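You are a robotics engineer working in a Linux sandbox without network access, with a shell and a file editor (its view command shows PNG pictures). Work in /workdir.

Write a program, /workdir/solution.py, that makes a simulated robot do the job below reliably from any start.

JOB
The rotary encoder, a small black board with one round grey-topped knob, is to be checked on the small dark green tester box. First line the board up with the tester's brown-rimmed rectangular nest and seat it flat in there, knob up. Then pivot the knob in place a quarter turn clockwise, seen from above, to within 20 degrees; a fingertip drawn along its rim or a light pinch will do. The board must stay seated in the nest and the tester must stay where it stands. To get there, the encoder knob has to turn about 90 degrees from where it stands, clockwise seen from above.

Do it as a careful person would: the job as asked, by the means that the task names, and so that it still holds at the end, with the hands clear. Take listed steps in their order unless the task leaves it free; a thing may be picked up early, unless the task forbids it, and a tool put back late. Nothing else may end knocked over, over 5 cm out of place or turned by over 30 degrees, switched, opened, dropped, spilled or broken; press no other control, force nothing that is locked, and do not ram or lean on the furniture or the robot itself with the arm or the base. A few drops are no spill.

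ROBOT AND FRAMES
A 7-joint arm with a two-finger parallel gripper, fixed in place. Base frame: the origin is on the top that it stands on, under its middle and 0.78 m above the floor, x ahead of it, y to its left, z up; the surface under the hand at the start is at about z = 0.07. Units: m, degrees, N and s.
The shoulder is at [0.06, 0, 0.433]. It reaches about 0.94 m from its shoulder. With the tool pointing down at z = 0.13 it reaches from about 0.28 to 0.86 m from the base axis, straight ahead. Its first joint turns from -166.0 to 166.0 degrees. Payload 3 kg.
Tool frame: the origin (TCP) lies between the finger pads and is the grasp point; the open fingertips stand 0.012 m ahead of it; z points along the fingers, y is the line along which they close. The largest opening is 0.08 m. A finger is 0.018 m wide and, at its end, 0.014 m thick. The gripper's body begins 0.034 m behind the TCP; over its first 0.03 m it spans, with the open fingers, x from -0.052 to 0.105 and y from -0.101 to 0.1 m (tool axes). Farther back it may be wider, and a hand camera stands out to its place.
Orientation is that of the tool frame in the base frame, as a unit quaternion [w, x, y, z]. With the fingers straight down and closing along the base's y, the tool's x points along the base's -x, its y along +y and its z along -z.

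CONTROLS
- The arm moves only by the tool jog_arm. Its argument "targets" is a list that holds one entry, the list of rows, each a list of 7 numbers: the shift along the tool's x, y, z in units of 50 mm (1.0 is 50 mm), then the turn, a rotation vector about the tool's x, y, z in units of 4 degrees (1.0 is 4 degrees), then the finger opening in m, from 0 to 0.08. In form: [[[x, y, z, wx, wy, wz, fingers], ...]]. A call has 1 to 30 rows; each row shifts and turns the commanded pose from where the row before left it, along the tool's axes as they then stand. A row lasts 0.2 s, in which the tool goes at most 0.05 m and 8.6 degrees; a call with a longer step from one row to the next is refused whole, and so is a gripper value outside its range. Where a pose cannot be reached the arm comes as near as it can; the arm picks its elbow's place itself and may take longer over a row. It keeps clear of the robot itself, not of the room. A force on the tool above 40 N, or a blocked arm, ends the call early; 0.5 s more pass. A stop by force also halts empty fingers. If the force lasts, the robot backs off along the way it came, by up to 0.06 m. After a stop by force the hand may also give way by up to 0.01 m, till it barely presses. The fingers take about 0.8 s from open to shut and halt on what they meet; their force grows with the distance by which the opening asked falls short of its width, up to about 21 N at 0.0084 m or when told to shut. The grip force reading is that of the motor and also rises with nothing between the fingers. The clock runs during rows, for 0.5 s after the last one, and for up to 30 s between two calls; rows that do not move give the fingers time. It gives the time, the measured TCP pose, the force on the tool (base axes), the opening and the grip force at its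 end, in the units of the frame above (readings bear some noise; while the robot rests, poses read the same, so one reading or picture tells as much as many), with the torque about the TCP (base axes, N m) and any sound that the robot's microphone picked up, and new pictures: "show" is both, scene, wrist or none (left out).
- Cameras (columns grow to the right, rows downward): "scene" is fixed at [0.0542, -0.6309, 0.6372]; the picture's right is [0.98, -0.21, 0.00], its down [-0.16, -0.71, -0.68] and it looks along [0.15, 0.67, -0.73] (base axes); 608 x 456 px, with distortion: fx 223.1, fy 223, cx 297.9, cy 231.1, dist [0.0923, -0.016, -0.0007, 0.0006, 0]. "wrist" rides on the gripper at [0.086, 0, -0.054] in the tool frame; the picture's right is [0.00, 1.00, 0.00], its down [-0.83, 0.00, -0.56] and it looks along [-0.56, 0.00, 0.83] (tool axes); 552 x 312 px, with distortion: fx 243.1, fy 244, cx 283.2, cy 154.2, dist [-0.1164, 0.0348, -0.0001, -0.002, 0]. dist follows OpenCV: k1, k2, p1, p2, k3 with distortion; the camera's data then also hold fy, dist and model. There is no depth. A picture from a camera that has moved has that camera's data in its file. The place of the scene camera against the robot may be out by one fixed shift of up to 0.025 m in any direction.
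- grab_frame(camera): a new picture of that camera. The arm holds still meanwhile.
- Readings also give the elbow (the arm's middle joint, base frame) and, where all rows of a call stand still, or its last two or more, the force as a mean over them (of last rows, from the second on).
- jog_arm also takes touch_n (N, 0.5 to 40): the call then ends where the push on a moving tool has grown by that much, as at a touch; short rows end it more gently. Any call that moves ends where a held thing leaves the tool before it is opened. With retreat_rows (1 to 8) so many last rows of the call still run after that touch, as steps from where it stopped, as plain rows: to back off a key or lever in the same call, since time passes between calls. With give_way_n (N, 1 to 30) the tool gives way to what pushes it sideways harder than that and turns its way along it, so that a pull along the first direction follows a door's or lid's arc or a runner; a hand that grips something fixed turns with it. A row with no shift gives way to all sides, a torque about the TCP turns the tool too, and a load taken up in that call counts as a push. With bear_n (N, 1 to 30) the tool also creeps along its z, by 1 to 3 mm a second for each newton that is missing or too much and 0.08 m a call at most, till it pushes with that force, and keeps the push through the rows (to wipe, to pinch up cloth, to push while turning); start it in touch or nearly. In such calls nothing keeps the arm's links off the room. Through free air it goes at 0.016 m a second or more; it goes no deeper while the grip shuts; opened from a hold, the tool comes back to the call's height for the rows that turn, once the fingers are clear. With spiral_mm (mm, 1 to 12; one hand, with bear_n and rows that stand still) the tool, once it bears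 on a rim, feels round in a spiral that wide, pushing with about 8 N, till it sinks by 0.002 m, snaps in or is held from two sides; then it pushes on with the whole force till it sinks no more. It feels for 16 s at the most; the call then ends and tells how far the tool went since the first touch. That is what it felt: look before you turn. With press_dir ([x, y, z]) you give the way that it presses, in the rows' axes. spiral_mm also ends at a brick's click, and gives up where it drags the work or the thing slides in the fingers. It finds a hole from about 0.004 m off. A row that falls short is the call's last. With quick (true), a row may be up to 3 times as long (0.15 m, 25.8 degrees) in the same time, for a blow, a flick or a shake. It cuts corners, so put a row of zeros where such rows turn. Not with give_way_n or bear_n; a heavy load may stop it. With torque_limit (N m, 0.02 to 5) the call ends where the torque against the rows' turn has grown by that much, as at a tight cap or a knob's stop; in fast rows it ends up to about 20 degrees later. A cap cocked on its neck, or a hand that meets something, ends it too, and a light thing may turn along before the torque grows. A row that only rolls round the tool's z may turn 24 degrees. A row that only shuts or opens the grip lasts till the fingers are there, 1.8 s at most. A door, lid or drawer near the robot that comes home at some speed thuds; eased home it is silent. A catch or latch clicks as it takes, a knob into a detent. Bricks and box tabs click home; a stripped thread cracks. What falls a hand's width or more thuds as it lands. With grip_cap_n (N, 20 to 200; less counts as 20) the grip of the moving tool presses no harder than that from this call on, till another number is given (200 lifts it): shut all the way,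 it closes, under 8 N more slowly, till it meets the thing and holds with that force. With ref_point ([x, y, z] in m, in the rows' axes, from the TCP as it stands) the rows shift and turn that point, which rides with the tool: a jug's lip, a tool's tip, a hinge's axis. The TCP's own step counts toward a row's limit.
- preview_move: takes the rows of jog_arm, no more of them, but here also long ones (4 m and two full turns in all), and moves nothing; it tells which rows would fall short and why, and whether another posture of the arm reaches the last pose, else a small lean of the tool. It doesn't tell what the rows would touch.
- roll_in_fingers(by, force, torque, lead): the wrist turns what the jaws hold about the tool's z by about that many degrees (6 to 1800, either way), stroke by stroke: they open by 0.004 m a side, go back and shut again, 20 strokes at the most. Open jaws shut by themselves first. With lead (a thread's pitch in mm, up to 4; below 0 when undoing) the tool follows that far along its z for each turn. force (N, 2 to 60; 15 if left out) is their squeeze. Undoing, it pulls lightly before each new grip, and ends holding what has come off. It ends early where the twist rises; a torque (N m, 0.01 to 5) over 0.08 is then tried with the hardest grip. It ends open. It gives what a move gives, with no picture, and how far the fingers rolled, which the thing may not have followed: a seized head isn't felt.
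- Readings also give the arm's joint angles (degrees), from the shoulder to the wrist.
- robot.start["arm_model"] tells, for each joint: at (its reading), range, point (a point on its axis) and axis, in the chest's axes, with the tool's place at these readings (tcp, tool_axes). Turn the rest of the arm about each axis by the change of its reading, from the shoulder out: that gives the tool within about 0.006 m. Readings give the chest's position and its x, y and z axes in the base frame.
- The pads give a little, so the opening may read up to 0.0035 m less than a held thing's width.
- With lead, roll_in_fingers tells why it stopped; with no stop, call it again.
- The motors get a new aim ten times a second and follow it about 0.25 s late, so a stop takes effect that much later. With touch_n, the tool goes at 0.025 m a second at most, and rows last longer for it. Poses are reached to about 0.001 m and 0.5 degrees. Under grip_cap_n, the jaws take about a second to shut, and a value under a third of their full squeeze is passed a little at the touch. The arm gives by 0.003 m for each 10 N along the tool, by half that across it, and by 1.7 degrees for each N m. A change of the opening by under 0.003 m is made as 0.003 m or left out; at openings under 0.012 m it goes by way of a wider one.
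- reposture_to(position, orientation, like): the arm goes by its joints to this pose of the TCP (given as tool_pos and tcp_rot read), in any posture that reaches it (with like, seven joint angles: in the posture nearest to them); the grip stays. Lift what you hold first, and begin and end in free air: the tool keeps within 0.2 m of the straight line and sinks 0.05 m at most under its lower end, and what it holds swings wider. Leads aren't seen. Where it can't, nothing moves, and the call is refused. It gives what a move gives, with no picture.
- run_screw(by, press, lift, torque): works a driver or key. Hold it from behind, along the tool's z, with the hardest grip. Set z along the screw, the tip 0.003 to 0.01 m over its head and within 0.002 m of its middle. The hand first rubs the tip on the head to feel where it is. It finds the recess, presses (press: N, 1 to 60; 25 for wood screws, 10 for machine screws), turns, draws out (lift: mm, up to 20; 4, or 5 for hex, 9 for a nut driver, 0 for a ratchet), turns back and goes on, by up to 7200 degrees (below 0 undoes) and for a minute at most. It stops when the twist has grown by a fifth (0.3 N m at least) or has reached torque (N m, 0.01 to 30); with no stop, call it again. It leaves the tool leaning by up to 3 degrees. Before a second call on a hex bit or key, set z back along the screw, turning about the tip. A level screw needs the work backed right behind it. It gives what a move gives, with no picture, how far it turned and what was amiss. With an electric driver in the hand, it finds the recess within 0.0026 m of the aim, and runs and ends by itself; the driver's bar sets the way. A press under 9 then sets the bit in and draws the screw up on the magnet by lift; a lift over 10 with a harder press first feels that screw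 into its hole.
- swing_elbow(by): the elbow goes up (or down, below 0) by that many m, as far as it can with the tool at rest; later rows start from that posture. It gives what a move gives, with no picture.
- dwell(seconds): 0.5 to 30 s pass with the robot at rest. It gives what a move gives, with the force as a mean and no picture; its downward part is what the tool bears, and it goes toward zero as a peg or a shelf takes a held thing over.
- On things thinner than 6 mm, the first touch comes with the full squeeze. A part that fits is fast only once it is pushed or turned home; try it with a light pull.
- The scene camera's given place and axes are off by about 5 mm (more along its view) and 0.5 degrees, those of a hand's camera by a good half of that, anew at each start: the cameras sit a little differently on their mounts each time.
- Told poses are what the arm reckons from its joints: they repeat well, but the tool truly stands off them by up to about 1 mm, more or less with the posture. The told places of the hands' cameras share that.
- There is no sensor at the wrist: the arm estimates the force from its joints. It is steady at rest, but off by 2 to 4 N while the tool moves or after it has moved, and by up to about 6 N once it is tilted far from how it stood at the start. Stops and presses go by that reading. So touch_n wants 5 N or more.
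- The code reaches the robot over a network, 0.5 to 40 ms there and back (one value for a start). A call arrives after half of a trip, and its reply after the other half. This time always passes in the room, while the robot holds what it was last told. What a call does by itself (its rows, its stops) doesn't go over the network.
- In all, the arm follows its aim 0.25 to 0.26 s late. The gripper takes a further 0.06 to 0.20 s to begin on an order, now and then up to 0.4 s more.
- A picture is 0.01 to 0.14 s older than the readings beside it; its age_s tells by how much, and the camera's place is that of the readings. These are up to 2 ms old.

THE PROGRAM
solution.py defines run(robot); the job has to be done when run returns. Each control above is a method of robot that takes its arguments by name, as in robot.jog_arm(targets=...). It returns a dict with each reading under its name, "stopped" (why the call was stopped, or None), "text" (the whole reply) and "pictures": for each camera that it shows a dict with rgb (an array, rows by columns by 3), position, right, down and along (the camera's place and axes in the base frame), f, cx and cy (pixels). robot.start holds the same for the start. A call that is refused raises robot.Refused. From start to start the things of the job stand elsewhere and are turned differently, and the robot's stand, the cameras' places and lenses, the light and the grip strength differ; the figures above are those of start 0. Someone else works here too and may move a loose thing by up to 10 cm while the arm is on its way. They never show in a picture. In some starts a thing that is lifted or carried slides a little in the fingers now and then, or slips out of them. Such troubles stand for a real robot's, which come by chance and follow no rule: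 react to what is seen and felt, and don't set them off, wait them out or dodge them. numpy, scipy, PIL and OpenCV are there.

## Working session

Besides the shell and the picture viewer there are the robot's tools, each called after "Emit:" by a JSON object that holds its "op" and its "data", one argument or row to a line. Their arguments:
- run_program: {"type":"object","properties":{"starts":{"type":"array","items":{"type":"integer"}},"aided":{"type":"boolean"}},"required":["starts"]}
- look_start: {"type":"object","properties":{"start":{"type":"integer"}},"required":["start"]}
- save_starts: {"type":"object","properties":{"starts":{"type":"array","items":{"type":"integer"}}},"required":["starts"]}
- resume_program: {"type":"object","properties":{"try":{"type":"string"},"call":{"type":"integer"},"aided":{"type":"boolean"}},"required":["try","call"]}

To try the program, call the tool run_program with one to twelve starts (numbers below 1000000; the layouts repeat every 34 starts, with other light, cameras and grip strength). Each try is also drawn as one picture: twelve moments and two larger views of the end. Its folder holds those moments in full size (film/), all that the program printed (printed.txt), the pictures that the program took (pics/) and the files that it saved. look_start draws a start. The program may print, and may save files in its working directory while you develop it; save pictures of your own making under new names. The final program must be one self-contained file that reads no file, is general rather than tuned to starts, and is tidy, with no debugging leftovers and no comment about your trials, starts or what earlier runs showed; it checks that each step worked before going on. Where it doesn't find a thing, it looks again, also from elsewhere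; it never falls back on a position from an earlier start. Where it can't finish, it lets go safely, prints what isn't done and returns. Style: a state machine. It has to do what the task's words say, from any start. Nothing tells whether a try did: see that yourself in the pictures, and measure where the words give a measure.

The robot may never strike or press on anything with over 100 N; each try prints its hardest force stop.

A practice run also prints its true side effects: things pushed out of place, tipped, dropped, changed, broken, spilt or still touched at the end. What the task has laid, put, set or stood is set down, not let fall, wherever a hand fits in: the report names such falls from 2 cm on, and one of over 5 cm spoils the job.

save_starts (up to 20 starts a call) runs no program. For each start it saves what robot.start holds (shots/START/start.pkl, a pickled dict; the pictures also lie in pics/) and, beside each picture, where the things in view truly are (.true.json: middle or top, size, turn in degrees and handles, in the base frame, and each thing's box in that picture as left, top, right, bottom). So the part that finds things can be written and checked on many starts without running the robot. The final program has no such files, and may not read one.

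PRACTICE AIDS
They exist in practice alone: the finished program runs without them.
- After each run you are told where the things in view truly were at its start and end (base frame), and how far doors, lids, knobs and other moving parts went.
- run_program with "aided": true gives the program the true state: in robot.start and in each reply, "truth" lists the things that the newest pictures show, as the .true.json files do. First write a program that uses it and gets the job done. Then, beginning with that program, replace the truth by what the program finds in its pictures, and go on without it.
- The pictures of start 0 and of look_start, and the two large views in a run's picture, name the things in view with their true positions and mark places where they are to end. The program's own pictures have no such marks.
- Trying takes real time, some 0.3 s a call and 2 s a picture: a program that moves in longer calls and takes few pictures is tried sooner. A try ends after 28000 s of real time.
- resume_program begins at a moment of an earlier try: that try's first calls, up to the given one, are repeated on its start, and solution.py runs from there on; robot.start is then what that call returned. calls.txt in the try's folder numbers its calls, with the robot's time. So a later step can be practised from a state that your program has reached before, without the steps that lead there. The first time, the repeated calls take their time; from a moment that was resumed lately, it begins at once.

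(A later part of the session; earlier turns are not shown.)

```bash
cd /workdir && cat src/a_vision.py
```

```text
"""Seat a rotary encoder in its tester and turn the knob a quarter turn clockwise.

Things are found by drawing small 3-D models of them into the camera pictures
and moving the models until they agree. Lengths are in mm and angles in
degrees; a pose is a 4 x 4 matrix in the base frame unless said otherwise.
"""
import copy
import itertools
import math

import cv2
import numpy as np
from numpy.linalg import inv, norm
from scipy.optimize import least_squares
from scipy.spatial.transform import Rotation

# The encoder's frame: on the knob's axis where the board stands, y toward the pins.
KNOB_TOP = 30.3
KNOB_WIDTH = 14.0
BOARD_MIDDLE = (0.0, 3.2, 0.0)
ENCODER_MIDDLE = (0.0, 1.0, 12.0)
FEET = (0.0, 0.0, 0.0)

# The tester's frame: the middle of the nest's floor, x toward the switch.
NEST_HEIGHT = 20.0
NEST_PLAY = np.array([1.0, 1.3])
TESTER_MIDDLE = (22.0, 0.0, 0.0)

# The case, the nest and the switch as blocks: the middle, the half sizes and the height.
TESTER_BLOCKS = (((22.0, 0.0), (39.2, 28.3), 0.0), ((0.0, 0.0), (13.6, 21.1), 5.8), ((48.5, -10.0), (8.5, 14.0), 10.0))

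BENCH_HEIGHT = 70.0
BENCH_COLOUR = np.array([170, 130, 80], np.float32)


# ---------------------------------------------------------------- geometry

def pose(position=(0, 0, 0), turn=(0, 0, 0)):
    T = np.eye(4)
    T[:3, :3] = Rotation.from_rotvec(turn, degrees=True).as_matrix()
    T[:3, 3] = position
    return T


def twist(T):
    """The shift and the rotation vector of a pose, as six numbers."""
    return np.r_[T[:3, 3], Rotation.from_matrix(T[:3, :3]).as_rotvec(degrees=True)]


def apply(T, points):
    return np.asarray(points, float) @ T[:3, :3].T + T[:3, 3]


def wrap(angle):
    return (angle + 180) % 360 - 180


def bearing(vector):
    return math.degrees(math.atan2(vector[1], vector[0]))


def heading(T):
    """How far a pose is turned about the vertical, its lean apart."""
    return math.degrees(math.atan2(T[1, 0] - T[0, 1], T[0, 0] + T[1, 1]))


def tilt(T):
    return math.degrees(math.acos(np.clip(T[2, 2], -1, 1)))


def level(position, yaw):
    return pose(position, (0, 0, yaw))


def agree(a, b, shift, turn):
    change = twist(inv(a) @ b)
    return norm(change[:3]) < shift and norm(change[3:]) < turn


# ------------------------------------------------------------------ models

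def circle(x, y, radius, corners=24):
    angles = np.arange(corners) * 2 * math.pi / corners
    return np.c_[x + radius * np.cos(angles), y + radius * np.sin(angles)]


def box(x0, x1, y0, y1):
    return np.array([[x1, y0], [x1, y1], [x0, y1], [x0, y0]], float)


def rounded_box(x0, x1, y0, y1, radius):
    arc = circle(0, 0, radius, 8)
    centres = box(x0 + radius, x1 - radius, y0 + radius, y1 - radius)
    return np.array([centre + arc[(2 * i + k - 2) % 8]
                     for i, centre in enumerate(centres) for k in range(3)])


class Model:
    """Flat convex faces, each in a paint. Paints that begin with ~ only hide things.

    `stand` is the height of the model's frame over the bench.
    """

    def __init__(self, stand, palette):
        self.stand, self.palette = stand, palette
        self.faces, self.paints = [], []

    def flat(self, outline, z, paint):
        self.faces.append(np.c_[outline, np.full(len(outline), z)])
        self.paints.append((paint, 0))

    def wall(self, low, z0, high, z1, paint, shades=4):
        for i in range(len(low)):
            j = (i + 1) % len(low)
            self.faces.append(np.array([[*low[i], z0], [*low[j], z0], [*high[j], z1], [*high[i], z1]]))
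            self.paints.append((paint, 1 + round(bearing(low[j] - low[i]) / 360 * shades + 0.01) % shades))

    def prism(self, outline, z0, z1, side, top=None, shades=4):
        self.wall(outline, z0, outline, z1, side, shades)
        self.flat(outline, z1, top or side)
        self.flat(outline[::-1], z0, top or side)

    def finish(self):
        names = sorted(set(self.paints))
        self.vague = np.array([paint.startswith('~') for paint, _ in names])
        self.colours = np.array([self.palette[paint] for paint, _ in names], np.float32)
        self.labels = [names.index(paint) for paint in self.paints]
        self.ends = np.cumsum([0] + [len(face) for face in self.faces])
        self.points = np.vstack(self.faces)
        normals = np.array([np.cross(face, np.roll(face, -1, 0)).sum(0) for face in self.faces])
        self.normals = normals / norm(normals, axis=1, keepdims=True)
        return self


def tester_model():
    m = Model(NEST_HEIGHT, {
        'rim': (161, 115, 56), 'rim wall': (85, 51, 10), 'nest wall': (49, 26, 4), 'floor': (9, 16, 3),
        'panel': (12, 21, 6), 'bevel': (65, 72, 46), 'case': (42, 45, 16), 'contact': (230, 184, 81),
        '~display': (30, 75, 30), '~text': (70, 75, 55), '~switch': (45, 38, 36), '~screw': (110, 95, 60)})
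    case = rounded_box(-17.3, 61.0, -28.3, 28.3, 3.0)
    top = rounded_box(-16.1, 59.8, -27.1, 27.1, 1.8)
    inner, outer = box(-10.57, 10.57, -18.1, 18.1), box(-13.54, 13.54, -21.08, 21.08)
    m.wall(case, -16.5, case, -0.95, 'case')
    m.wall(case, -0.95, top, -0.25, 'bevel')
    m.flat(top, -0.25, 'bevel')
    m.flat(box(-15.4, 58.1, -25.6, 25.6), -0.05, 'panel')
    m.flat(inner, 0, 'floor')
    m.wall(outer, -0.1, outer, 5.78, 'rim wall')
    m.wall(inner[::-1], 0, inner[::-1], 5.78, 'nest wall')
    m.wall(outer, 5.78, inner, 5.78, 'rim')
    for i in range(-2, 3):
        m.flat(circle(2.54 * i - 2.15, 10.1, 0.95, 8), 0.2, 'contact')
        if abs(i) == 2:
            for x in (-18.3, 61.0):
                m.prism(box(x, x + 1, 7.5 * i - 2.5, 7.5 * i + 2.5), -12, -7, '~screw', shades=1)
    m.flat(box(16, 56, 11, 24), 0, '~display')
    m.flat(box(16, 53, 4, 11), 0, '~text')
    m.flat(box(16, 38.5, -15.5, -5.5), 0, '~text')
    m.prism(box(40, 57, -24, 4), 0, 3, '~switch', shades=1)
    m.prism(box(43, 55, -21, 1), 3, 7, '~switch', shades=1)
    return m.finish()


def encoder_model():
    m = Model(0.0, {
        'board': (8, 8, 10), 'edge': (80, 58, 14), 'under': (20, 20, 24), 'line': (113, 100, 73),
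        'print': (52, 50, 44), 'ring': (160, 150, 129), 'hole': (37, 23, 8), 'base': (19, 64, 31),
        'can': (68, 48, 14), 'lid': (125, 104, 72), 'bush': (69, 59, 41), 'knob': (23, 11, 2),
        'chamfer': (172, 148, 110), 'cap': (110, 100, 80), 'header': (18, 13, 4),
        'pin': (225, 212, 188), 'leg': (197, 177, 126)})
    board = box(-9.6, 9.56, -13.7, 15.74)
    m.wall(board, 1.74, board, 3.38, 'edge')
    m.flat(board, 3.38, 'board')
    m.flat(board[::-1], 1.74, 'under')
    m.flat(box(-9.6, -8.6, -13.7, 15.74), 3.43, 'line')
    m.flat(box(-7.8, 3.8, 8.3, 11.3), 3.43, 'print')
    for y in (-6.48, 8.37):
        m.flat(circle(7.22, y, 2.43, 12), 3.43, 'ring')
        m.flat(circle(7.22, y, 0.85, 8), 3.48, 'hole')
    m.prism(box(-6.32, 6.32, -6, 6), 3.38, 6.43, 'base')
    m.prism(box(-6, 6, -5.85, 5.85), 6.43, 8.9, 'can', 'lid')
    m.wall(circle(0, 0, 4, 12), 8.9, circle(0, 0, 4, 12), 14.4, 'bush', 1)
    foot, shoulder, cap = circle(0, 0, 6.87), circle(0, 0, 7.26), circle(0, 0, 6.72)
    m.flat(foot[::-1], 14.4, 'knob')
    m.wall(foot, 14.4, shoulder, 29.25, 'knob', 1)
    m.wall(shoulder, 29.25, cap, KNOB_TOP, 'chamfer', 6)
    m.flat(cap, KNOB_TOP, 'cap')
    m.prism(box(-8.4, 4.3, 12.5, 15.2), 3.38, 5.8, 'header', shades=1)
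    for i in range(-2, 3):
        x = 2.54 * i - 2.05
        m.prism(box(x - 0.38, x + 0.38, 13.5, 20.2), 6.05, 6.8, 'pin', shades=1)
    for x in (-2.46, 0, 2.46):
        m.prism(box(x - 0.8, x + 0.8, -8.8, -6), 3.38, 4.9, 'leg', shades=1)
    return m.finish()


def finger_blocks(opening):
    """The corners of convex blocks that enclose the fingers, in the tool's frame."""
    blocks = []
    for sections in (((10.5, -0.7, 15), (-8.5, -0.7, 17)), ((-7, 6, 17), (-27, 18, 38)),
                     ((-24, 16, 38), (-50, 10, 38))):
        for side in (1, -1):
            blocks.append([(x, side * (opening / 2 + y), z)
                           for z, *span in sections for y in span for x in (-9, 9)])
    return np.array(blocks)


def hand_points(opening):
    """Points all over the ends of the closing fingers, on their backs and on the gripper's body."""
    tips = [(x, side * y, 12) for x in np.linspace(-9, 9, 5) for y in np.linspace(7, opening / 2 + 14, 8)
            for side in (1, -1)]
    backs = [(x, side * (opening / 2 + 38), -24) for x in (-9, 9) for side in (1, -1)]
    body = [(x, y, -34) for x in np.linspace(-52, 105, 8) for y in np.linspace(-101, 101, 11)]
    return np.array(tips + backs + body)


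def solid(outline, *heights):
    return np.array([[*corner, z] for z in heights for corner in outline])


TESTER, ENCODER = tester_model(), encoder_model()
TESTER_HULL = solid(box(-21, 64, -32, 32), -NEST_HEIGHT, 6)
ENCODER_SOLIDS = (solid(box(-9.6, 9.6, -13.7, 15.7), 1.7, 3.4), solid(box(-7.5, 3.4, 12.5, 20.2), 5.8, 6.8),
                  solid(box(-6.3, 6.3, -6, 6), 3.4, 8.9), solid(circle(0, 0, 4, 6), 8.9, 14.4),
                  solid(circle(0, 0, 7.2, 12), 14.4, KNOB_TOP))


def landed(T, height):
    """The encoder's pose moved straight up or down till it touches a level."""
    return pose((0, 0, height - apply(T, np.vstack(ENCODER_SOLIDS + (FEET,)))[:, 2].min())) @ T


# ---------------------------------------------------------------- pictures

def blur(image, sigma):
    return cv2.GaussianBlur(image, (0, 0), sigma, borderType=cv2.BORDER_REPLICATE)


def grow(mask, radius):
    kernel = cv2.getStructuringElement(cv2.MORPH_ELLIPSE, (2 * radius + 1, 2 * radius + 1))
    return cv2.dilate(mask.astype(np.uint8), kernel) > 0


def fill_in(rgb, known, sigma):
    """Smooth colours that carry on from the known pixels into the others."""
    known = known.astype(np.float32)[..., None]
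    total, weight = np.float32(128e-6), np.float32(1e-6)
    for scale, share in ((1, 1.0), (3, 0.02)):
        total = total + share * blur(rgb * known, sigma * scale)
        weight = weight + share * blur(known, sigma * scale)[..., None]
    return total / weight


class Picture:
    """A picture with its camera, and the part of it that is not hidden."""

    def __init__(self, data, correction=np.eye(4), blocks=()):
        self.rgb = np.ascontiguousarray(data['rgb'][..., :3], np.float32)
        self.focal = np.array([data['f'], data.get('fy', data['f'])])
        self.centre = np.array([data['cx'], data['cy']])
        self.distortion = np.array(data.get('dist', np.zeros(5)), float)
        axes = Rotation.from_matrix(np.c_[data['right'], data['down'], data['along']])
        self.told = pose(np.array(data['position']) * 1000, axes.as_rotvec(degrees=True))
        self.T = self.told @ correction
        self.visible = np.pad(np.ones(np.array(self.rgb.shape[:2]) - 4, np.uint8), 2)
        for block in blocks:
            self.hide(block)

    def hide(self, corners):
        cv2.fillConvexPoly(self.visible, cv2.convexHull(np.rint(self.pixels(corners)).astype(np.int32)), 0)

    def pixels(self, points):
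        q = apply(inv(self.T), points)
        flat = q[..., :2] / np.maximum(q[..., 2:], 1e-6)
        flat /= np.maximum(norm(flat, axis=-1, keepdims=True) / 2.2, 1)
        x, y = flat[..., 0], flat[..., 1]
        r = x * x + y * y
        k1, k2, p1, p2, k3 = self.distortion
        gain = 1 + r * (k1 + r * (k2 + r * k3))
        bent = [x * gain + 2 * p1 * x * y + p2 * (r + 2 * x * x),
                y * gain + p1 * (r + 2 * y * y) + 2 * p2 * x * y]
        return (np.stack(bent, -1) * self.focal + self.centre).astype(np.float32)

    def sample(self, points):
        """The colours at a grid of points, and which of them can be seen."""
        uv = self.pixels(points)
        return (cv2.remap(self.rgb, uv, None, cv2.INTER_CUBIC, borderMode=cv2.BORDER_REPLICATE),
                cv2.remap(self.visible, uv, None, cv2.INTER_NEAREST) > 0)

    def shows(self, points):
        return self.sample(points[None])[1].mean()


class Patch:
    """The part of a picture round some points, as a pinhole camera aimed at them sees it."""

    SUB = 4

    def __init__(self, picture, points, margin):
        eye = picture.T[:3, 3]
        along = (points.min(0) + points.max(0)) / 2 - eye
        self.distance = norm(along)
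        along /= self.distance
        down = np.cross(along, picture.T[:3, 0])
        down /= norm(down)
        self.T = np.eye(4)
        self.T[:3] = np.c_[np.cross(down, along), down, along, eye]
        self.f = picture.focal[0]
        self.scale = self.f / self.distance
        q = apply(inv(self.T), points)
        uv = q[:, :2] / q[:, 2:] * self.f
        border = margin * self.scale + 5
        self.low = np.floor(uv.min(0) - border)
        self.w, self.h = (np.ceil(uv.max(0) + border) - self.low + 1).astype(int)
        x, y = np.meshgrid(*self.rays(1))
        self.rgb, self.valid = picture.sample(apply(self.T, np.stack([x, y, np.ones_like(x)], -1)))

    def pixels(self, points):
        q = apply(inv(self.T), points)
        return q[..., :2] / np.maximum(q[..., 2:], 10.0) * self.f - self.low

    def rays(self, sub):
        return [(((np.arange(n * sub) + 0.5) / sub - 0.5 + low) / self.f).astype(np.float32)
                for n, low in zip((self.w, self.h), self.low)]

    def draw(self, bodies, sub=SUB):
        """Each subpixel's paint (0 for none) and inverse depth."""
        xs, ys = self.rays(sub)
        label = np.zeros((len(ys), len(xs)), np.uint8)
        near = np.zeros(label.shape, np.float32)
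        first = 1
        for model, T in bodies:
            T = inv(self.T) @ T
            q, starts = apply(T, model.points), model.ends[:-1]
            uv = (q[:, :2] / np.maximum(q[:, 2:], 10.0) * self.f - self.low + 0.5) * sub - 0.5
            normals = model.normals @ T[:3, :3].T
            offsets = (normals * q[starts]).sum(1)
            lows = np.maximum(np.minimum.reduceat(uv, starts), 0).astype(int)
            highs = np.minimum(np.maximum.reduceat(uv, starts) + 2, label.shape[::-1]).astype(int)
            for i in np.flatnonzero((offsets < -1.0) & (highs > lows).all(1)):
                (x0, y0), (x1, y1) = lows[i], highs[i]
                mask = np.zeros((y1 - y0, x1 - x0), np.uint8)
                corners = np.rint((uv[starts[i]:model.ends[i + 1]] - lows[i]) * 16).astype(np.int32)
                cv2.fillConvexPoly(mask, corners, 1, cv2.LINE_8, 4)
                a, b, c = (normals[i] / offsets[i]).astype(np.float32)
                plane = a * xs[x0:x1] + (b * ys[y0:y1, None] + c)
                front = mask.view(bool) & (plane > near[y0:y1, x0:x1])
                np.copyto(near[y0:y1, x0:x1], plane, where=front)
                label[y0:y1, x0:x1][front] = first + model.labels[i]
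            first += len(model.colours)
        return label, near

    def shrink(self, image):
        return cv2.resize(image.astype(np.float32), (self.w, self.h), interpolation=cv2.INTER_AREA)

    def slid(self, T, pixels):
        """The pose moved on the level so that its image shifts by so many pixels."""
< truncated lines 358-404 >
...ch paint covers."""
        h, w, sub, count = self.patch.h, self.patch.w, Patch.SUB, len(self.vague)
        cell = (np.arange(h * sub) // sub * w)[:, None] + np.arange(w * sub) // sub
        cover = np.bincount((cell * count + self.label).ravel(), minlength=h * w * count)
        return cover.reshape(h, w, count).astype(np.float32) / sub ** 2

    def mix(self, values):
        """The change of the paints' colours that explains most of these pixel values."""
        weighted = self.basis.T * self.weight
        normal = weighted @ self.basis + self.COLOUR_HOLD * np.eye(len(weighted), dtype=np.float32)
        return np.linalg.solve(normal, weighted @ values)

    def slopes(self, frames):
        """How the drawn pixels change as the first bodies move along and about these frames."""
        patch, sub = self.patch, Patch.SUB
        xs, ys = patch.rays(sub)
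        h, w = self.label.shape
        out = np.zeros((patch.h * patch.w, len(frames), 6, 3), np.float32)
        for axis, (dy, dx) in enumerate(((0, 1), (1, 0))):
            y, x = np.nonzero(self.label[:h - dy, :w - dx] != self.label[dy:, dx:])
            a, b = self.label[y, x], self.label[y + dy, x + dx]
            cell = y // sub * patch.w + x // sub
            ground = self.ground.reshape(-1, 3)[cell]
            step = (np.where(a[:, None] == 0, ground, self.colours[a])
                    - np.where(b[:, None] == 0, ground, self.colours[b]))
            owner = self.owner[np.where(self.near[y, x] > self.near[y + dy, x + dx], a, b)]
            near = np.maximum(self.near[y, x], self.near[y + dy, x + dx])
            ray = np.c_[xs[x], ys[y], np.ones(len(x))]
            pull = np.zeros((len(x), 3))
            pull[:, axis], pull[:, 2] = 1, -ray[:, axis]
            pull *= (patch.f * near / sub)[:, None]
            for k, frame in enumerate(frames):
                own = (owner == k) & ~self.vague[a] & ~self.vague[b]
                F = inv(frame) @ patch.T
                along = pull[own] @ F[:3, :3].T
                lever = apply(F, ray[own] / near[own, None])
                motion = np.c_[along, np.radians(np.cross(lever, along))]
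                np.add.at(out[:, k], cell[own], (motion[:, :, None] * step[own, None]).astype(np.float32))
        return blur(out.reshape(patch.h, patch.w, -1), self.sigma)[self.used]

    def equations(self, frames):
        """The normal equations for the bodies' motion, with the colours left free."""
        slopes = self.slopes(frames)
        slopes = slopes - self.basis @ self.mix(slopes)
        count = 6 * len(frames)
        J = slopes.reshape(-1, count, 3).transpose(0, 2, 1).reshape(-1, count).astype(float)
        weighted = J.T * np.repeat(self.weight, 3) / self.PIXEL_ERROR ** 2
        return weighted @ J, weighted @ self.residual.ravel()

    def likeness(self, index):
        """How well one body in its usual colours matches the picture, with its outline and inside it: 1 at best."""
        share = self.cover[..., self.owner == index].sum(-1)
        drawn = self.basis @ self.usual + self.cover[self.used][:, :1] * self.ground[self.used]
        return [correlation(drawn[own[self.used]], self.patch.rgb[own & self.used])
                for own in (grow(share > 0.3, 1), share > 0.9)]


class Body:
    """A model that is believed at a pose, give or take `spread` along and about a frame's axes."""

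    def __init__(self, model, T, spread, frame=None):
        self.model, self.belief = model, T
        self.frame = T if frame is None else frame
        self.spread = np.array(spread, float)
        self.shift = np.eye(4)
        self.likeness = self.detail = 0.0

    @property
    def T(self):
        return self.frame @ self.shift @ inv(self.frame) @ self.belief


def fit(picture, bodies, others=(), sigmas=(3.0, 1.6, 0.8)):
    """Move the bodies till they agree with the picture, from coarse to fine."""
    points = np.vstack([apply(body.T, body.model.points) for body in bodies])
    if picture.shows(points) < 0.2:
        return
    patch = Patch(picture, points, 3 + 2 * sigmas[0])
    stiffness = np.concatenate([body.spread ** -2 for body in bodies])
    for sigma in sigmas:
        for _ in range(8):
            drawn = [(body.model, body.T) for body in bodies] + list(others)
            seen = Comparison(patch, drawn, sigma)
            if not seen.used.any():
                return
            H, g = seen.equations([body.frame @ body.shift for body in bodies])
            strain = np.concatenate([twist(body.shift) for body in bodies])
            steps = np.linalg.solve(H + np.diag(stiffness), g - stiffness * strain).reshape(-1, 6)
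            for body, step in zip(bodies, steps):
                body.shift = body.shift @ pose(step[:3], step[3:])
            if (np.abs(steps) < sigma * np.repeat([0.04, 0.12], 3)).all():
                break
    for index, body in enumerate(bodies):
        body.likeness, body.detail = seen.likeness(index)


# ---------------------------------------------------------- finding things

def tint(rgb, wood=BENCH_COLOUR):
    """How far colours are from the bench's, their brightness apart."""
    return norm(rgb / (rgb.sum(-1, keepdims=True) + 1) - wood / wood.sum(), axis=-1)


def level_grid(centre, reach, step, height):
    x, y = np.meshgrid(*(np.arange(c - reach, c + reach, step) for c in centre[:2]))
    return np.stack([x, y, np.full_like(x, height)], -1)


def wood_colour(picture, place):
    """The colour in which a camera shows the bench round a place."""
    rgb, valid = picture.sample(level_grid(place, 200, 5.0, BENCH_HEIGHT))
    wooden = rgb[valid & (tint(rgb) < 0.08)]
    return np.median(wooden, 0) if len(wooden) else BENCH_COLOUR


def dark_spots(picture, centre, reach, height, radius, count):
    """Places on the level where a dark thing of about that radius lies on the bare bench."""
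    places = level_grid(centre, reach, radius / 4, height)
    rgb, valid = picture.sample(places)
    rgb = np.where(valid[..., None], rgb, fill_in(rgb, valid, 3))
    soft = blur(rgb, 1.2)
    shifts = np.rint(circle(0, 0, 9, 12)).astype(int)
    light, colour = (np.sort([np.roll(image, shift, (0, 1)) for shift in shifts], 0)
                     for image in (soft.mean(-1), tint(soft)))
    contrast = (light[3] - blur(rgb.mean(-1), 2.2)) / (light[3] + 30)
    score = contrast * (light[2] / (light[9] + 1)) ** 2 / (1 + (colour[5] / 0.09) ** 4)
    score *= valid & (np.abs(norm(places[..., :2], axis=-1) - 550) < 350)
    peaks = np.argwhere((score == cv2.dilate(score, np.ones((9, 9)))) & (score > 0.02))
    peaks = sorted(map(tuple, peaks), key=lambda peak: -score[peak])
    return [places[peak] for peak in peaks[:count]]


def match(picture, model, poses, play):
    """Slide each pose by up to `play` over the bench; returns (misfit, pose), best first.

    The misfit is 0 for a perfect likeness and 1 for the bare bench.
    """
    patch = Patch(picture, np.vstack([apply(T, model.points) for T in poses]), play + 4)
    slide, rim = math.ceil(play * patch.scale), max(2, round(4 * patch.scale))
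    light = patch.rgb.mean(-1)
    ground = np.median(patch.rgb[light >= np.percentile(light, 35)], 0)
    image = blur((np.minimum(patch.rgb / (ground + 1), 1.4) - 1) * patch.valid[..., None], 0.6)
    colours = np.minimum(np.vstack([BENCH_COLOUR, model.colours]) / BENCH_COLOUR, 1.4) - 1
    found = []
    for T in poses:
        label, _ = patch.draw([(model, T)], 2)
        inner = np.s_[slide:-slide, slide:-slide]
        template = blur(patch.shrink(colours[label]), 0.9)[inner]
        mask = grow(patch.shrink(label > 0) > 0.3, rim)[inner].astype(np.float32)
        error = cv2.matchTemplate(image, template, cv2.TM_SQDIFF, mask=mask) / (template ** 2).sum()
        least, _, place, _ = cv2.minMaxLoc(error)
        found.append((least + 4 * max(tint(ground) - 0.08, 0), patch.slid(T, np.array(place) - slide)))
    return sorted(found, key=lambda entry: entry[0])


def sightings(picture, model, centre, reach, bench, count=8):
    """Where a thing may stand on the bench, most likely first."""
    extent = model.points.max(0) - model.points.min(0)
    centred = pose([*-(model.points.min(0) + extent / 2)[:2], model.stand])
    radius = 0.5 * math.sqrt(extent[0] * extent[1])
    found = []
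    for spot in dark_spots(picture, centre, reach, bench + 12, radius, count):
        poses = [level([*spot[:2], bench], yaw) @ centred for yaw in range(0, 360, 15)]
        found.append(match(picture, model, poses, 0.4 * radius + 6))
    return sorted(found, key=lambda entries: entries[0][0])


def close_in(picture, model, T, spread):
    """Fit a model from a rough pose, which is first slid to where it matches best."""
    T = match(picture, model, [T], 0.25 * np.ptp(model.points[:, 0]))[0][1]
    body = Body(model, T, spread, level(T[:3, 3], 0))
    coarse = np.clip(1.6 * picture.focal[0] / norm(T[:3, 3] - picture.T[:3, 3]), 0.8, 3)
    fit(picture, [body], sigmas=np.geomspace(coarse, 0.8, 3))
    return body


def on_bare_bench(picture, model, T, wood):
    """Whether a thing is in view at this pose, with the bench's wood round most of it."""
    points = apply(T, model.points)
    middle, radius = (points.min(0) + points.max(0)) / 2, norm(np.ptp(model.points[:, :2], axis=0)) / 2
    rings = [solid(circle(*middle[:2], radius + gap, 48), T[2, 3] - model.stand) for gap in (15, 30, 45)]
    rgb, valid = picture.sample(np.array(rings))
    return picture.shows(points) > 0.6 and (tint(rgb[valid], wood) < 0.055).sum() > 0.5 * valid.sum()


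def bare_place(picture, near, bench):
    """A place within easy reach that has bare bench all round it."""
    places = level_grid(near, 400, 5.0, bench)
    rgb, valid = picture.sample(places)
    wooden, light = valid & (tint(rgb) < 0.08), rgb.mean(-1)
    bare = cv2.medianBlur((wooden & (light > 0.5 * np.median(light[wooden]))).astype(np.uint8), 9)
    room = 5 * cv2.distanceTransform(np.pad(bare, 1), cv2.DIST_L2, 5)[1:-1, 1:-1]
    strain = np.maximum(np.abs(norm(places[..., :2], axis=-1) - 560) - 90, 0)
    merit = np.minimum(room, 130) - 0.1 * norm((places - near)[..., :2], axis=-1) - 0.5 * strain
    return places.reshape(-1, 3)[merit.argmax()]


def earlier(patch, reference, height):
    """The patch as an older picture from about the same place shows it, and where it does."""
    x, y = np.meshgrid(*patch.rays(1))
    rays = np.stack([x, y, np.ones_like(x)], -1) @ patch.T[:3, :3].T
    return reference.sample(patch.T[:3, 3] + rays * (height - patch.T[2, 3]) / rays[..., 2:])


def novelty(patch, older, known=True):
    """For each pixel, from -1 to 1, whether a thing is there that the older colours lack."""
    now, before = (np.sqrt(np.maximum(blur(rgb, 0.7), 0) + 8) for rgb in (patch.rgb, older))
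    now *= np.median(before / now, (0, 1))
    shade = np.clip((now * before).sum(-1) / (before ** 2).sum(-1), 0.8, 1.02)[..., None]
    edges = norm(cv2.morphologyEx(before, cv2.MORPH_GRADIENT, np.ones((3, 3))), axis=-1)
    evidence = np.clip((norm(now - shade * before, axis=-1) - 0.6 - 0.15 * edges) / (0.5 + 0.3 * edges), -1, 1)
    ground = np.median(now, (0, 1))
    bare = (norm(now - ground, axis=-1) < 0.2 * norm(ground)) & (evidence > 0)
    red, green, blue = np.moveaxis(now / before, -1, 0)
    shadow = (tint(older) < 0.12) & (np.abs(red - 0.72) < 0.2) & (np.maximum(green, blue) < 1.03 * red)
    evidence = np.where(shadow, np.minimum(evidence, -0.3), evidence)
    return (evidence * (known & patch.valid & ~bare)).astype(np.float32)


def islands(patch):
    """For each pixel, from -1 to 1, whether it shows a thing that has bare bench all round it."""
    evidence = novelty(patch, np.full_like(patch.rgb, np.median(patch.rgb[tint(patch.rgb) < 0.15], 0)))
    _, labels = cv2.connectedComponents(np.pad(evidence > 0, 1, constant_values=True).astype(np.uint8))
    return evidence * (labels != labels[0, 0])[1:-1, 1:-1]


def covered(views, T):
    """The evidence inside the outline of the encoder at a pose, in square mm a view."""
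    ends = np.cumsum([len(part) for part in ENCODER_SOLIDS])
    corners, total = apply(T, np.vstack(ENCODER_SOLIDS)), 0.0
    for patch, evidence in views:
        mask = np.zeros(evidence.shape, np.uint8)
        for part in np.split(np.rint(patch.pixels(corners) * 16).astype(np.int32), ends[:-1]):
            cv2.fillConvexPoly(mask, cv2.convexHull(part), 1, cv2.LINE_8, 4)
        total += evidence[mask.view(bool)].sum() / patch.scale ** 2
    return total / len(views)


def fallen_pose(views, centre, bench):
    """The encoder's pose, however it lies, whose outline covers most of what is new in the views.

    With it come the evidence that it covers and all the evidence that there is.
    """
    spans = np.arange(-90, 91, 3.0), np.arange(-90, 91, 3.0), np.arange(-14, 27, 3.0)
    places = centre + np.stack(np.meshgrid(*spans), -1).reshape(len(spans[0]), -1, 3)
    votes = sum(cv2.remap(blur(evidence, 6 * patch.scale), patch.pixels(places).astype(np.float32), None,
                          cv2.INTER_LINEAR, borderValue=-1) for patch, evidence in views)
    place = places.reshape(-1, 3)[votes.argmax()]
    chance, centred = np.random.default_rng(0), inv(pose(ENCODER_MIDDLE))

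    def rated(T):
        sunk = landed(T @ centred, bench)[2, 3] - (T @ centred)[2, 3]
        return covered(views, T @ centred) - 20 * max(sunk - 1, 0), T

    tries = [rated(pose(place, turn)) for turn in Rotation.random(1200, chance).as_rotvec(degrees=True)]
    for count, rounds, step in ((80, 50, 2.5), (30, 100, 1.3), (10, 150, 0.6), (3, 200, 0.3)):
        tries = sorted(tries, key=lambda entry: -entry[0])[:count]
        for _ in range(rounds):
            nudges = chance.normal(0, step, (count, 6)) * (chance.random((count, 6)) < 0.6)
            tries = [max(entry, rated(entry[1] @ pose(nudge[:3], 4 * nudge[3:])), key=lambda entry: entry[0])
                     for entry, nudge in zip(tries, nudges)]
    score, T = max(tries, key=lambda entry: entry[0])
    return T @ centred, score, np.mean([evidence.clip(0).sum() / patch.scale ** 2 for patch, evidence in views])


# -------------------------------------------------------- reading the knob

def pointer_profile(picture, encoder):
    """How clearly a thin bright mark stands out at each degree round the knob's cap."""
    rings = np.array([circle(0, 0, radius, 360) for radius in (4.3, 4.7, 5.1, 5.5)])
    rgb, valid = picture.sample(apply(encoder, np.dstack([rings, np.full(rings.shape[:2], KNOB_TOP)])))
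    light = rgb.mean(-1)
    ridge = light - np.maximum(np.roll(light, 16, 1), np.roll(light, -16, 1))
    return (ridge * valid).mean(0)


def read_pointer(picture, encoder):
    """The bearing of the knob's mark on the board, or None where glare hides it."""
    profile = pointer_profile(picture, encoder)
    peak = int(profile.argmax())
    rival = np.roll(profile, -peak)[25:-25].max()
    return float(peak) if profile[peak] > 8 + 2.5 * max(rival, 0) else None
```

```bash
cd /workdir && cat src/b_arm.py src/y_drop.py src/z_dev.py build.sh dv.py st.py sl.sh
```

```text
# ------------------------------------------------------------------ the arm

DOWN = np.diag([-1.0, 1.0, -1.0, 1.0])
WIDE, AROUND_KNOB, LIGHT_PINCH, SHUT = 80.0, 45.0, 12.0, 0.0

# The wrist turns freely this far to either side of a yaw that is set off from the arm's bearing.
WRIST_MIDDLE, WRIST_FREEDOM = 50.0, 112.0
SIDEWAYS = 90.0 - WRIST_MIDDLE


def hand_pose(position, yaw, pitch=0.0):
    """The tool pointing down, its camera looking along `yaw`."""
    return level(position, yaw) @ DOWN @ pose(turn=(0, pitch, 0))


def wrist_angle(position, yaw):
    """How far the wrist is from the middle of its range with the tool so placed."""
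    return wrap(yaw - bearing(position) - WRIST_MIDDLE)


def wrist_yaw(position, angle):
    return bearing(position) + WRIST_MIDDLE + np.clip(angle, -WRIST_FREEDOM, WRIST_FREEDOM)


class Blocked(Exception):
    """The arm has met something on its way."""


class Arm:
    """Moves of the tool to poses in the base frame, and pictures from the two cameras."""

    def __init__(self, robot):
        self.robot = robot
        self.offset, self.sights = np.zeros(3), []
        self.correction = np.eye(4)
        self.read(robot.start)
        self.register(robot.start['pictures']['wrist'])
        self.opening = min(self.width, WIDE)

    def read(self, reply):
        turn = Rotation.from_quat(np.roll(reply['tcp_rot'], -1)).as_rotvec(degrees=True)
        self.reading = pose(np.array(reply['tool_pos']) * 1000, turn)
        self.T = pose(self.offset) @ self.reading
        self.width = reply['gripper_width'] * 1000

    def register(self, data):
        """The tool's readings stand off the camera's by a small fixed shift: go by the camera's."""
        self.sights.append((self.reading, Picture(data).told))
        terms = [np.c_[tool[:3, :3], np.eye(3)] for tool, _ in self.sights] + [np.diag([0, 0, 0, 0.1, 0.1, 1])]
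        gaps = [camera[:3, 3] - tool[:3, 3] for tool, camera in self.sights] + [np.zeros(6)]
        lever, self.offset = np.split(np.linalg.lstsq(np.vstack(terms), np.concatenate(gaps), rcond=None)[0], 2)
        self.mount = pose(lever, np.mean([twist(inv(tool) @ camera)[3:] for tool, camera in self.sights], 0))
        self.T = self.sights[-1][1] @ inv(self.mount)

    @property
    def position(self):
        return self.T[:3, 3]

    @property
    def yaw(self):
        return heading(self.T @ DOWN)

    def jog(self, steps, **options):
        """Run steps given in the tool's axes; False where they were stopped."""
        rows = [[*map(float, np.array(step) / np.repeat([50, 4], 3)), self.opening / 1000] for step in steps]
        for first in range(0, len(rows), 30):
            reply = self.robot.jog_arm(targets=[rows[first:first + 30]], **options)
            self.read(reply)
            if reply['stopped']:
                return False
        return True

    def move(self, goal, stride=15.0, swing=7.5, **options):
        """Go straight to a pose, easing in and out and turning the way the wrist allows."""
        ends = []
        for T in (self.T, goal):
            position, yaw = T[:3, 3], heading(T @ DOWN)
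            lean = twist(inv(level(position, yaw)) @ T @ DOWN)[3:]
            ends.append(np.r_[position, bearing(position) + WRIST_MIDDLE + wrist_angle(position, yaw), lean])
        way = ends[1] - ends[0]
        count = math.ceil(max(norm(way[:3]) / stride, norm(way[3:]) / swing, 0.1))
        paces = np.r_[0, 0.5, np.ones(count - 1), 0.5] / count
        points = ends[0] + np.outer(np.cumsum(paces), way)
        path = [level(p[:3], p[3]) @ pose(turn=p[4:]) @ DOWN for p in points]
        return self.jog([twist(inv(a) @ b) for a, b in zip(path, path[1:])], **options)

    def go(self, goal):
        """Move through what should be free air; where something is in the way, go back."""
        begin = self.T
        if not self.move(goal):
            self.move(begin)
            raise Blocked('something is in the way of the arm')

    def shift(self, vector, stride=15.0, **options):
        """Go by a vector in the base frame without turning."""
        count = math.ceil(norm(vector) / stride + 1e-6)
        return self.jog([np.r_[self.T[:3, :3].T @ vector / count, 0, 0, 0]] * count, **options)

    def rise(self, height, stride=15.0):
        """Go straight up to a height, unless the tool is above it."""
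        way = height - self.position[2]
        return way < 1 or self.shift([0, 0, way], stride)

    def settle(self, position):
        """Creep to the nearest place that the arm can take; it moves in steps of a millimetre."""
        for _ in range(5):
            error = position - self.position
            error *= np.abs(error) > 0.6
            if not error.any():
                break
            self.shift(np.sign(error) * np.maximum(np.abs(error) - 0.7, 0.6))

    def grip(self, opening):
        self.opening = opening
        self.jog([np.zeros(6)])

    def viewpoint(self, target, yaw, distance, pitch=0.0):
        """The tool's pose that puts a point in the middle of the wrist camera's picture."""
        T = hand_pose((0, 0, 0), yaw, pitch)
        T[:3, 3] = target - apply(T @ self.mount @ self.correction, (0, 0, distance))
        return T

    def look(self):
        data = self.robot.grab_frame(camera='wrist')['pictures']['wrist']
        self.register(data)
        return Picture(data, self.correction, apply(self.T, finger_blocks(self.width)))

    def overview(self):
        return Picture(self.robot.grab_frame(camera='scene')['pictures']['scene'])


# ---- practice only: let go once, over the tester or leaning over the bench
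_carry=Job.carry; _dropped=[]
_MODE='MODE'
def carry(self):
    if _dropped: return _carry(self)
    _dropped.append(1)
    arm=self.arm; rng=np.random.default_rng(int(arm.robot.start['pictures']['wrist']['rgb'].sum()))
    arm.shift([0,0,CARRY_HEIGHT],stride=8)
    bench=_MODE=='bench' or (_MODE=='mix' and rng.random()<0.4)
    if bench:
        way=(self.nest-arm.T)[:3,3]*(1,1,0); arm.shift(way*max(0,1-rng.uniform(65,110)/norm(way)))
        arm.shift([0,0,10]); T=arm.T@pose(turn=(0,rng.choice([-1,1])*rng.uniform(32,42),0)); arm.move(T)
    else:
        a=rng.uniform(0,2*math.pi); d=rng.uniform(8,34)
        arm.move(pose((d*math.cos(a),d*math.sin(a),0))@self.seat(CARRY_HEIGHT-NEST_HEIGHT)@pose(turn=(0,0,rng.uniform(-20,20)))@inv(self.held),stride=20,swing=6)
    arm.grip(30.0); arm.grip(30.0)
    if bench: arm.shift([0,0,20])
    self.encoder=arm.T@self.held
    return self.find_again
Job.carry=carry


# ================= development harness =================
import pickle as _pk, time as _tm, traceback as _tb
_LOG=[]; _JOB=[None]; _STATE=['']; _DBG=open('dbg.txt','w') if not globals().get('OFFLINE') else None
def _say(*a):
    if _DBG: print(*a,file=_DBG,flush=True)
    else: print(*a)
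np.set_printoptions(suppress=True,precision=2,linewidth=200)
_TRUTH={}
class _Rec:
    def __init__(s,r): s.r=r; s.start=r.start; s.Refused=r.Refused; _LOG.append(dict(call='start',reply=dict(r.start),state=''))
    def __getattr__(s,name):
        def f(**kw):
            rep=getattr(s.r,name)(**kw); j=_JOB[0]
            _LOG.append(dict(call=name,kw=kw,reply=dict(rep),state=_STATE[0],nest=j.nest,encoder=j.encoder,held=j.held,corr=j.arm.correction,tool=j.arm.T,width=j.arm.width,bench=j.bench))
            if name=='grab_frame' and rep.get('truth') is not None:
                _TRUTH.clear(); _TRUTH.update({t['name']:t for t in rep['truth']})
                e,k,n=(_TRUTH.get(x,{}) for x in('rotary encoder','encoder knob','encoder nest'))
                _say(f'  #{len(_LOG)-1} pic {kw["camera"]} true enc',e.get('centre'),e.get('yaw'),e.get('tilt'),'knob',k.get('centre'),k.get('now'),'nest',n.get('top'),n.get('yaw'))
            elif name=='grab_frame': _say(f'  #{len(_LOG)-1} pic {kw["camera"]}')
            else: _say(f'  #{len(_LOG)-1} {name} t',rep['time_s'],'p',np.array(rep['tool_pos'])*1000,'F',rep['wrist_force'],'w',rep['gripper_width'],rep['grip_force'],'j7',rep['joint angles'][6],'el',rep['elbow'][2],rep.get('heard') or '',rep['stopped'] or '')
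            return rep
        return f
_fit=fit
def fit(picture,bodies,*a,**k):
    _fit(picture,bodies,*a,**k)
    _say('    fit',*[f"{'E' if b.model is ENCODER else 'T'} like {b.likeness:.2f} at {b.T[:3,3]} yaw {heading(b.T):.1f} tilt {tilt(b.T):.1f} shift {twist(b.shift)};" for b in bodies])
    if len(bodies)==2: _say('      board in nest',twist(inv(bodies[1].T)@bodies[0].T@pose(BOARD_MIDDLE)))
_sight=sightings
def sightings(*a,**k):
    F=_sight(*a,**k); _say('    sight',[(round(float(f[0][0]),2),*f[0][1][:2,3].round().astype(int).tolist()) for f in F[:4]]); return F
_cc=camera_correction
def camera_correction(*a):
    r=_cc(*a); _say('    cal',twist(r[0]),twist(r[1]),round(r[2],2)); return r
_fp=fallen_pose
def fallen_pose(*a):
    T,e,t=_fp(*a); _say('    fallen',round(e),'of',round(t),'knob',apply(T,(0,0,22.6)),'tilt',round(tilt(T))); return T,e,t
_fg=Job.free_grasp
def _g(self,roomy):
    r=_fg(self,roomy)
    _say('    plan',roomy,r and (r[0][:3,3],'lean',round(tilt(r[0]@DOWN)),'open',r[1],'held',twist(inv(r[0]@DOWN)@self.encoder))); return r
Job.free_grasp=_g
_ld=Job.landing
def _l(self):
    r=_ld(self); _say('    landing',r is not None and (r[:3,3],'lean',round(tilt(r@DOWN)),'tilt',round(tilt(r@self.held)))); return r
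Job.landing=_l
_rp=read_pointer
def read_pointer(p,n):
    r=_rp(p,n); pr=pointer_profile(p,n); _say('    pointer',r,pr.max().round(1),np.roll(pr,-pr.argmax())[25:-25].max().round(1)); return r
def _wrap(name):
    f=getattr(Job,name)
    def g(self,*a):
        _STATE[0]=name; _say('STATE',name); _SEQ.append(name); return f(self,*a)
    g.__name__=name; setattr(Job,name,g)
_SEQ=[]
import inspect as _ins
for _n in 'find_tester calibrate find_encoder find_again look_over_tester look_round grasp carry line_up lower start_over pick_up put_down inspect turn finish give_up'.split(): _wrap(_n)
def run(robot):
    r=_Rec(robot); _JOB[0]=Job(r)
    try: _JOB[0].run()
    except Exception: _say(_tb.format_exc()); print(_tb.format_exc()[-600:])
    finally:
        print(' '.join(_SEQ[3:]))
        if _DBG: _pk.dump(_LOG,open('log.pkl','wb'))
#!/bin/bash
cd /workdir
cat src/a_vision.py src/b_arm.py src/c_job.py > core.py
if [ "$1" = final ]; then cp core.py solution.py; else cat core.py ${1:+src/$1} src/z_dev.py | sed "s/_MODE='MODE'/_MODE='$2'/" > solution.py; fi
python -c "import ast;ast.parse(open('solution.py').read())" && wc -l solution.py
import sys,pickle,json,time,glob,os
exec(open('core.py').read())
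np.set_printoptions(suppress=True,precision=2,linewidth=200)
def load(r): return pickle.load(open(f'runs/{r}/log.pkl','rb'))
def tr(l): return {x['name']:x for x in l['reply'].get('truth') or []}
def pics(L): return [(i,l) for i,l in enumerate(L) if l['call']=='grab_frame' and l['kw']['camera']=='wrist']
def P(l): return Picture(l['reply']['pictures']['wrist'],l['corr'],apply(l['tool'],finger_blocks(l['width'])))
def gm(x): return (255*(np.clip(x,0,255)/255)**0.7).astype(np.uint8)[...,::-1].copy()
def grid(ims,cols,path='view/z.png'):
    h=max(i.shape[0] for i in ims); w=max(i.shape[1] for i in ims)
    ims=[np.pad(i,((0,h-i.shape[0]),(0,w-i.shape[1]),(0,0))) for i in ims]
    while len(ims)%cols: ims.append(ims[0]*0)
    cv2.imwrite(path,np.vstack([np.hstack(ims[k:k+cols]) for k in range(0,len(ims),cols)]))
def label(im,t): cv2.putText(im,str(t),(2,12),0,0.4,(0,255,255)); return im
import sys,re
for r in sys.argv[1:]:
    out=[];last=''
    for ln in open(r+'/dbg.txt'):
        m=re.search(r'true enc (\[.*?\]) (\S+) (\S+) knob',ln)
        if m: last=m[3]
        m=re.search(r'fallen (\d+) of (\d+).*tilt (\d+)',ln)
        if m: out.append(f'F{m[1]}/{m[2]} t{m[3]}({last})')
        m=re.search(r"plan (\w+) (None|.*'lean', (\d+), 'open', (\d+))",ln)
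        if m: out.append(f'plan:{m[3]}/{m[4]}')
        m=re.search(r"landing .*'lean', (\d+), 'tilt', (\d+)",ln)
        if m: out.append(f'land:{m[1]}/{m[2]}')
        m=re.search(r'el [\d.]+ +(\S.*)',ln)
        if m: out.append('['+re.sub(r'stopped in row \d+: the ','',m[1].strip())[:22]+']')
    print(r[5:],*out)
#!/bin/bash
# sl.sh run from-state : compact log
sed -n "/STATE $2/,/STATE ${3:-finish}/p" runs/$1/dbg.txt | sed -E 's/ shift [^;]*;/;/g; s/ nest \[.*//; s/ j7 [-0-9.]+ el [0-9.]+//; s/jog_arm //; s/pic wrist true //; s/ +/ /g; s/\[ /[/g' | grep -v sight | cut -c1-${4:-170}
```

```bash
cd /workdir && cat runs/015_start10/dbg.txt | cut -c1-220 | head -80; cat d22.py
```

```text
STATE find_tester
  #1 pic scene true enc [0.111, -0.627, 0.077] -36.0 0 knob [0.109, -0.629, 0.093] 0.0 nest [0.357, -0.659, 0.09] -45.0
    sight [(0.1, 361, -658), (0.44, 445, -370), (0.52, 229, -412), (0.58, 304, -157)]
  #2 jog_arm t 2.1 p [-251.1 -439.2  389.7] F [-1.1, -0.7, 0.0] w 0.0801 0.0 j7 -105.7 el 0.7483  
  #3 pic wrist true enc [0.111, -0.627, 0.077] -36.0 0 knob [0.109, -0.629, 0.093] 0.0 nest [0.357, -0.659, 0.09] -45.0
    sight [(0.08, 357, -660), (0.31, 4, -383), (0.34, 271, -132), (0.38, 308, -80)]
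  #4 jog_arm t 7.8 p [-249.5 -439.2  389.6] F [-0.2, 0.3, -0.1] w 0.0801 0.0 j7 54.3 el 0.7481  
  #5 pic wrist true enc [0.111, -0.627, 0.077] -36.0 0 knob [0.109, -0.629, 0.093] 0.0 nest [0.357, -0.659, 0.09] -45.0
    sight []
  #6 jog_arm t 10.5 p [-249.6 -439.3  389.3] F [-1.8, -1.5, -0.4] w 0.0801 0.1 j7 -18.6 el 0.748  
  #7 pic wrist true enc [0.111, -0.627, 0.077] -36.0 0 knob [0.109, -0.629, 0.093] 0.0 nest [0.357, -0.659, 0.09] -45.0
    sight [(0.3, -69, -458), (0.55, 111, -632), (0.81, 2, -566)]
  #8 jog_arm t 13.5 p [-249.3 -439.3  389.6] F [-0.8, 0.3, -0.8] w 0.0801 0.1 j7 -92.9 el 0.7481  
  #9 pic wrist true enc [0.111, -0.627, 0.077] -36.0 0 knob [0.109, -0.629, 0.093] 0.0 nest [0.357, -0.659, 0.09] -45.0
    sight [(0.07, 357, -660), (0.21, 108, -272), (0.29, 245, -855), (0.34, 16, -393)]
  #10 jog_arm t 16.9 p [-250.  -438.2  389.5] F [-0.7, 0.0, 0.1] w 0.0801 0.1 j7 -165.7 el 0.748  
  #11 pic wrist true enc [0.111, -0.627, 0.077] -36.0 0 knob [0.109, -0.629, 0.093] 0.0 nest [0.357, -0.659, 0.09] -45.0
    sight [(0.1, 354, -660), (0.23, 18, -374), (0.29, 254, -136), (0.39, 512, -139)]
  #12 pic scene true enc [0.111, -0.627, 0.077] -36.0 0 knob [0.109, -0.629, 0.093] 0.0 nest [0.357, -0.659, 0.09] -45.0
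    sight [(0.1, 361, -659), (0.31, 633, -198), (0.31, 610, -547), (0.41, 468, -329)]
  #13 jog_arm t 23.8 p [  65.6 -504.1  259.8] F [-0.9, 0.3, 1.1] w 0.0801 0.0 j7 -62.1 el 0.7339  
  #14 pic wrist true enc [0.111, -0.627, 0.077] -36.0 0 knob [0.109, -0.629, 0.093] 0.0 nest [0.357, -0.659, 0.09] -45.0
    sight [(0.11, 359, -662), (0.26, 559, -228), (0.36, 193, -353), (0.42, 483, -346)]
  #15 jog_arm t 28.7 p [  65.2 -504.5  259.8] F [-1.3, 0.0, -0.3] w 0.0801 0.0 j7 50.8 el 0.7328  
  #16 pic wrist true enc [0.111, -0.627, 0.077] -36.0 0 knob [0.109, -0.629, 0.093] 0.0 nest [0.357, -0.659, 0.09] -45.0
    sight [(0.66, 104, -623), (0.74, 18, -445)]
  #17 jog_arm t 31.8 p [  65.6 -503.8  259.9] F [-0.5, -0.2, -0.5] w 0.0801 0.1 j7 -21.3 el 0.7339  
  #18 pic wrist true enc [0.111, -0.627, 0.077] -36.0 0 knob [0.109, -0.629, 0.093] 0.0 nest [0.357, -0.659, 0.09] -45.0
    sight [(0.49, 192, -394), (0.62, 101, -628), (0.67, 311, -431), (0.72, 544, -619)]
  #19 jog_arm t 35.2 p [  65.7 -503.7  260. ] F [-0.9, -0.9, -0.6] w 0.0801 0.0 j7 -93.6 el 0.7341  
  #20 pic wrist true enc [0.111, -0.627, 0.077] -36.0 0 knob [0.109, -0.629, 0.093] 0.0 nest [0.357, -0.659, 0.09] -45.0
    sight [(0.28, 494, -390), (0.36, 198, -359), (0.46, 167, -279), (0.5, 263, -136)]
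  #21 jog_arm t 38.8 p [  66.1 -503.8  259.8] F [-0.7, -0.5, -0.1] w 0.0801 0.1 j7 -165.3 el 0.734  
  #22 pic wrist true enc [0.111, -0.627, 0.077] -36.0 0 knob [0.109, -0.629, 0.093] 0.0 nest [0.357, -0.659, 0.09] -45.0
    sight [(0.25, 511, -416), (0.28, 548, -250), (0.35, 205, -365), (0.53, 299, -447)]
STATE give_up
from dv import *
ims=[]
for r,i,name in (('009_start20',17,'E'),('012_start32',17,'E'),('010_start36',19,'E'),('009_start17',3,'T'),('009_start20',3,'T'),('009_start26',3,'T'),('010_start31',3,'T'),('010_start38',3,'T'),('011_start2',3,'T'),('011_start3',3,'T'),('013_start9',3,'T')):
    L=load(r); l=L[i]; p=P(l); st=L[0]['reply']; wood=wood_colour(Picture(st['pictures']['wrist']),np.array(st['tool_pos'])*1000)
    model=TESTER if name=='T' else ENCODER
    t=tr(l)['encoder nest' if name=='T' else 'rotary encoder']; c=np.array(t.get('top',t.get('centre')))*1000
    if name=='E': p.hide(apply(l['nest'],TESTER_HULL))
    F=sightings(p,model,c,150,l['bench'],2)[0]; gs=[]
    for m,T in F:
        if not any(agree(T,o,30,40) for o in gs): gs.append(T)
    bs=[close_in(p,model,T,(6,6,0.1+model.stand/5,0.5,0.5,8)) for T in gs[:4]]; b=max(bs,key=lambda b:b.likeness)
    print(r,name,'m',round(F[0][0],2),'bare',on_bare_bench(p,model,gs[0],wood),'shows',p.shows(apply(gs[0],model.points)).round(2),'L',round(b.likeness,2),'I',round(b.detail,2),'err',(b.T[:2,3]-c[:2]).round(),round(wrap(heading(b.T)-t['yaw'])))
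    pa=Patch(p,apply(level([*c[:2],70+model.stand],t['yaw']),model.points),15)
    ims.append(label(cv2.resize(gm(pa.rgb*(0.5+0.5*pa.valid[...,None])),(200,200),interpolation=cv2.INTER_CUBIC),r))
grid(ims,6)
R=pickle.load(open('cands.pkl','rb'))
F=[x for x in R if x['name']=='T' and x['cam']=='wrist' and not x['true'] and x['ring'][1]>0.45]
print('false T by m',[(round(float(x['m']),2),round(x['like'],2),round(x['inner'],2)) for x in sorted(F,key=lambda x:x['m'])[:8]])
print('false T by L',[(round(float(x['m']),2),round(x['like'],2),round(x['inner'],2)) for x in sorted(F,key=lambda x:-x['like'])[:8]])
```

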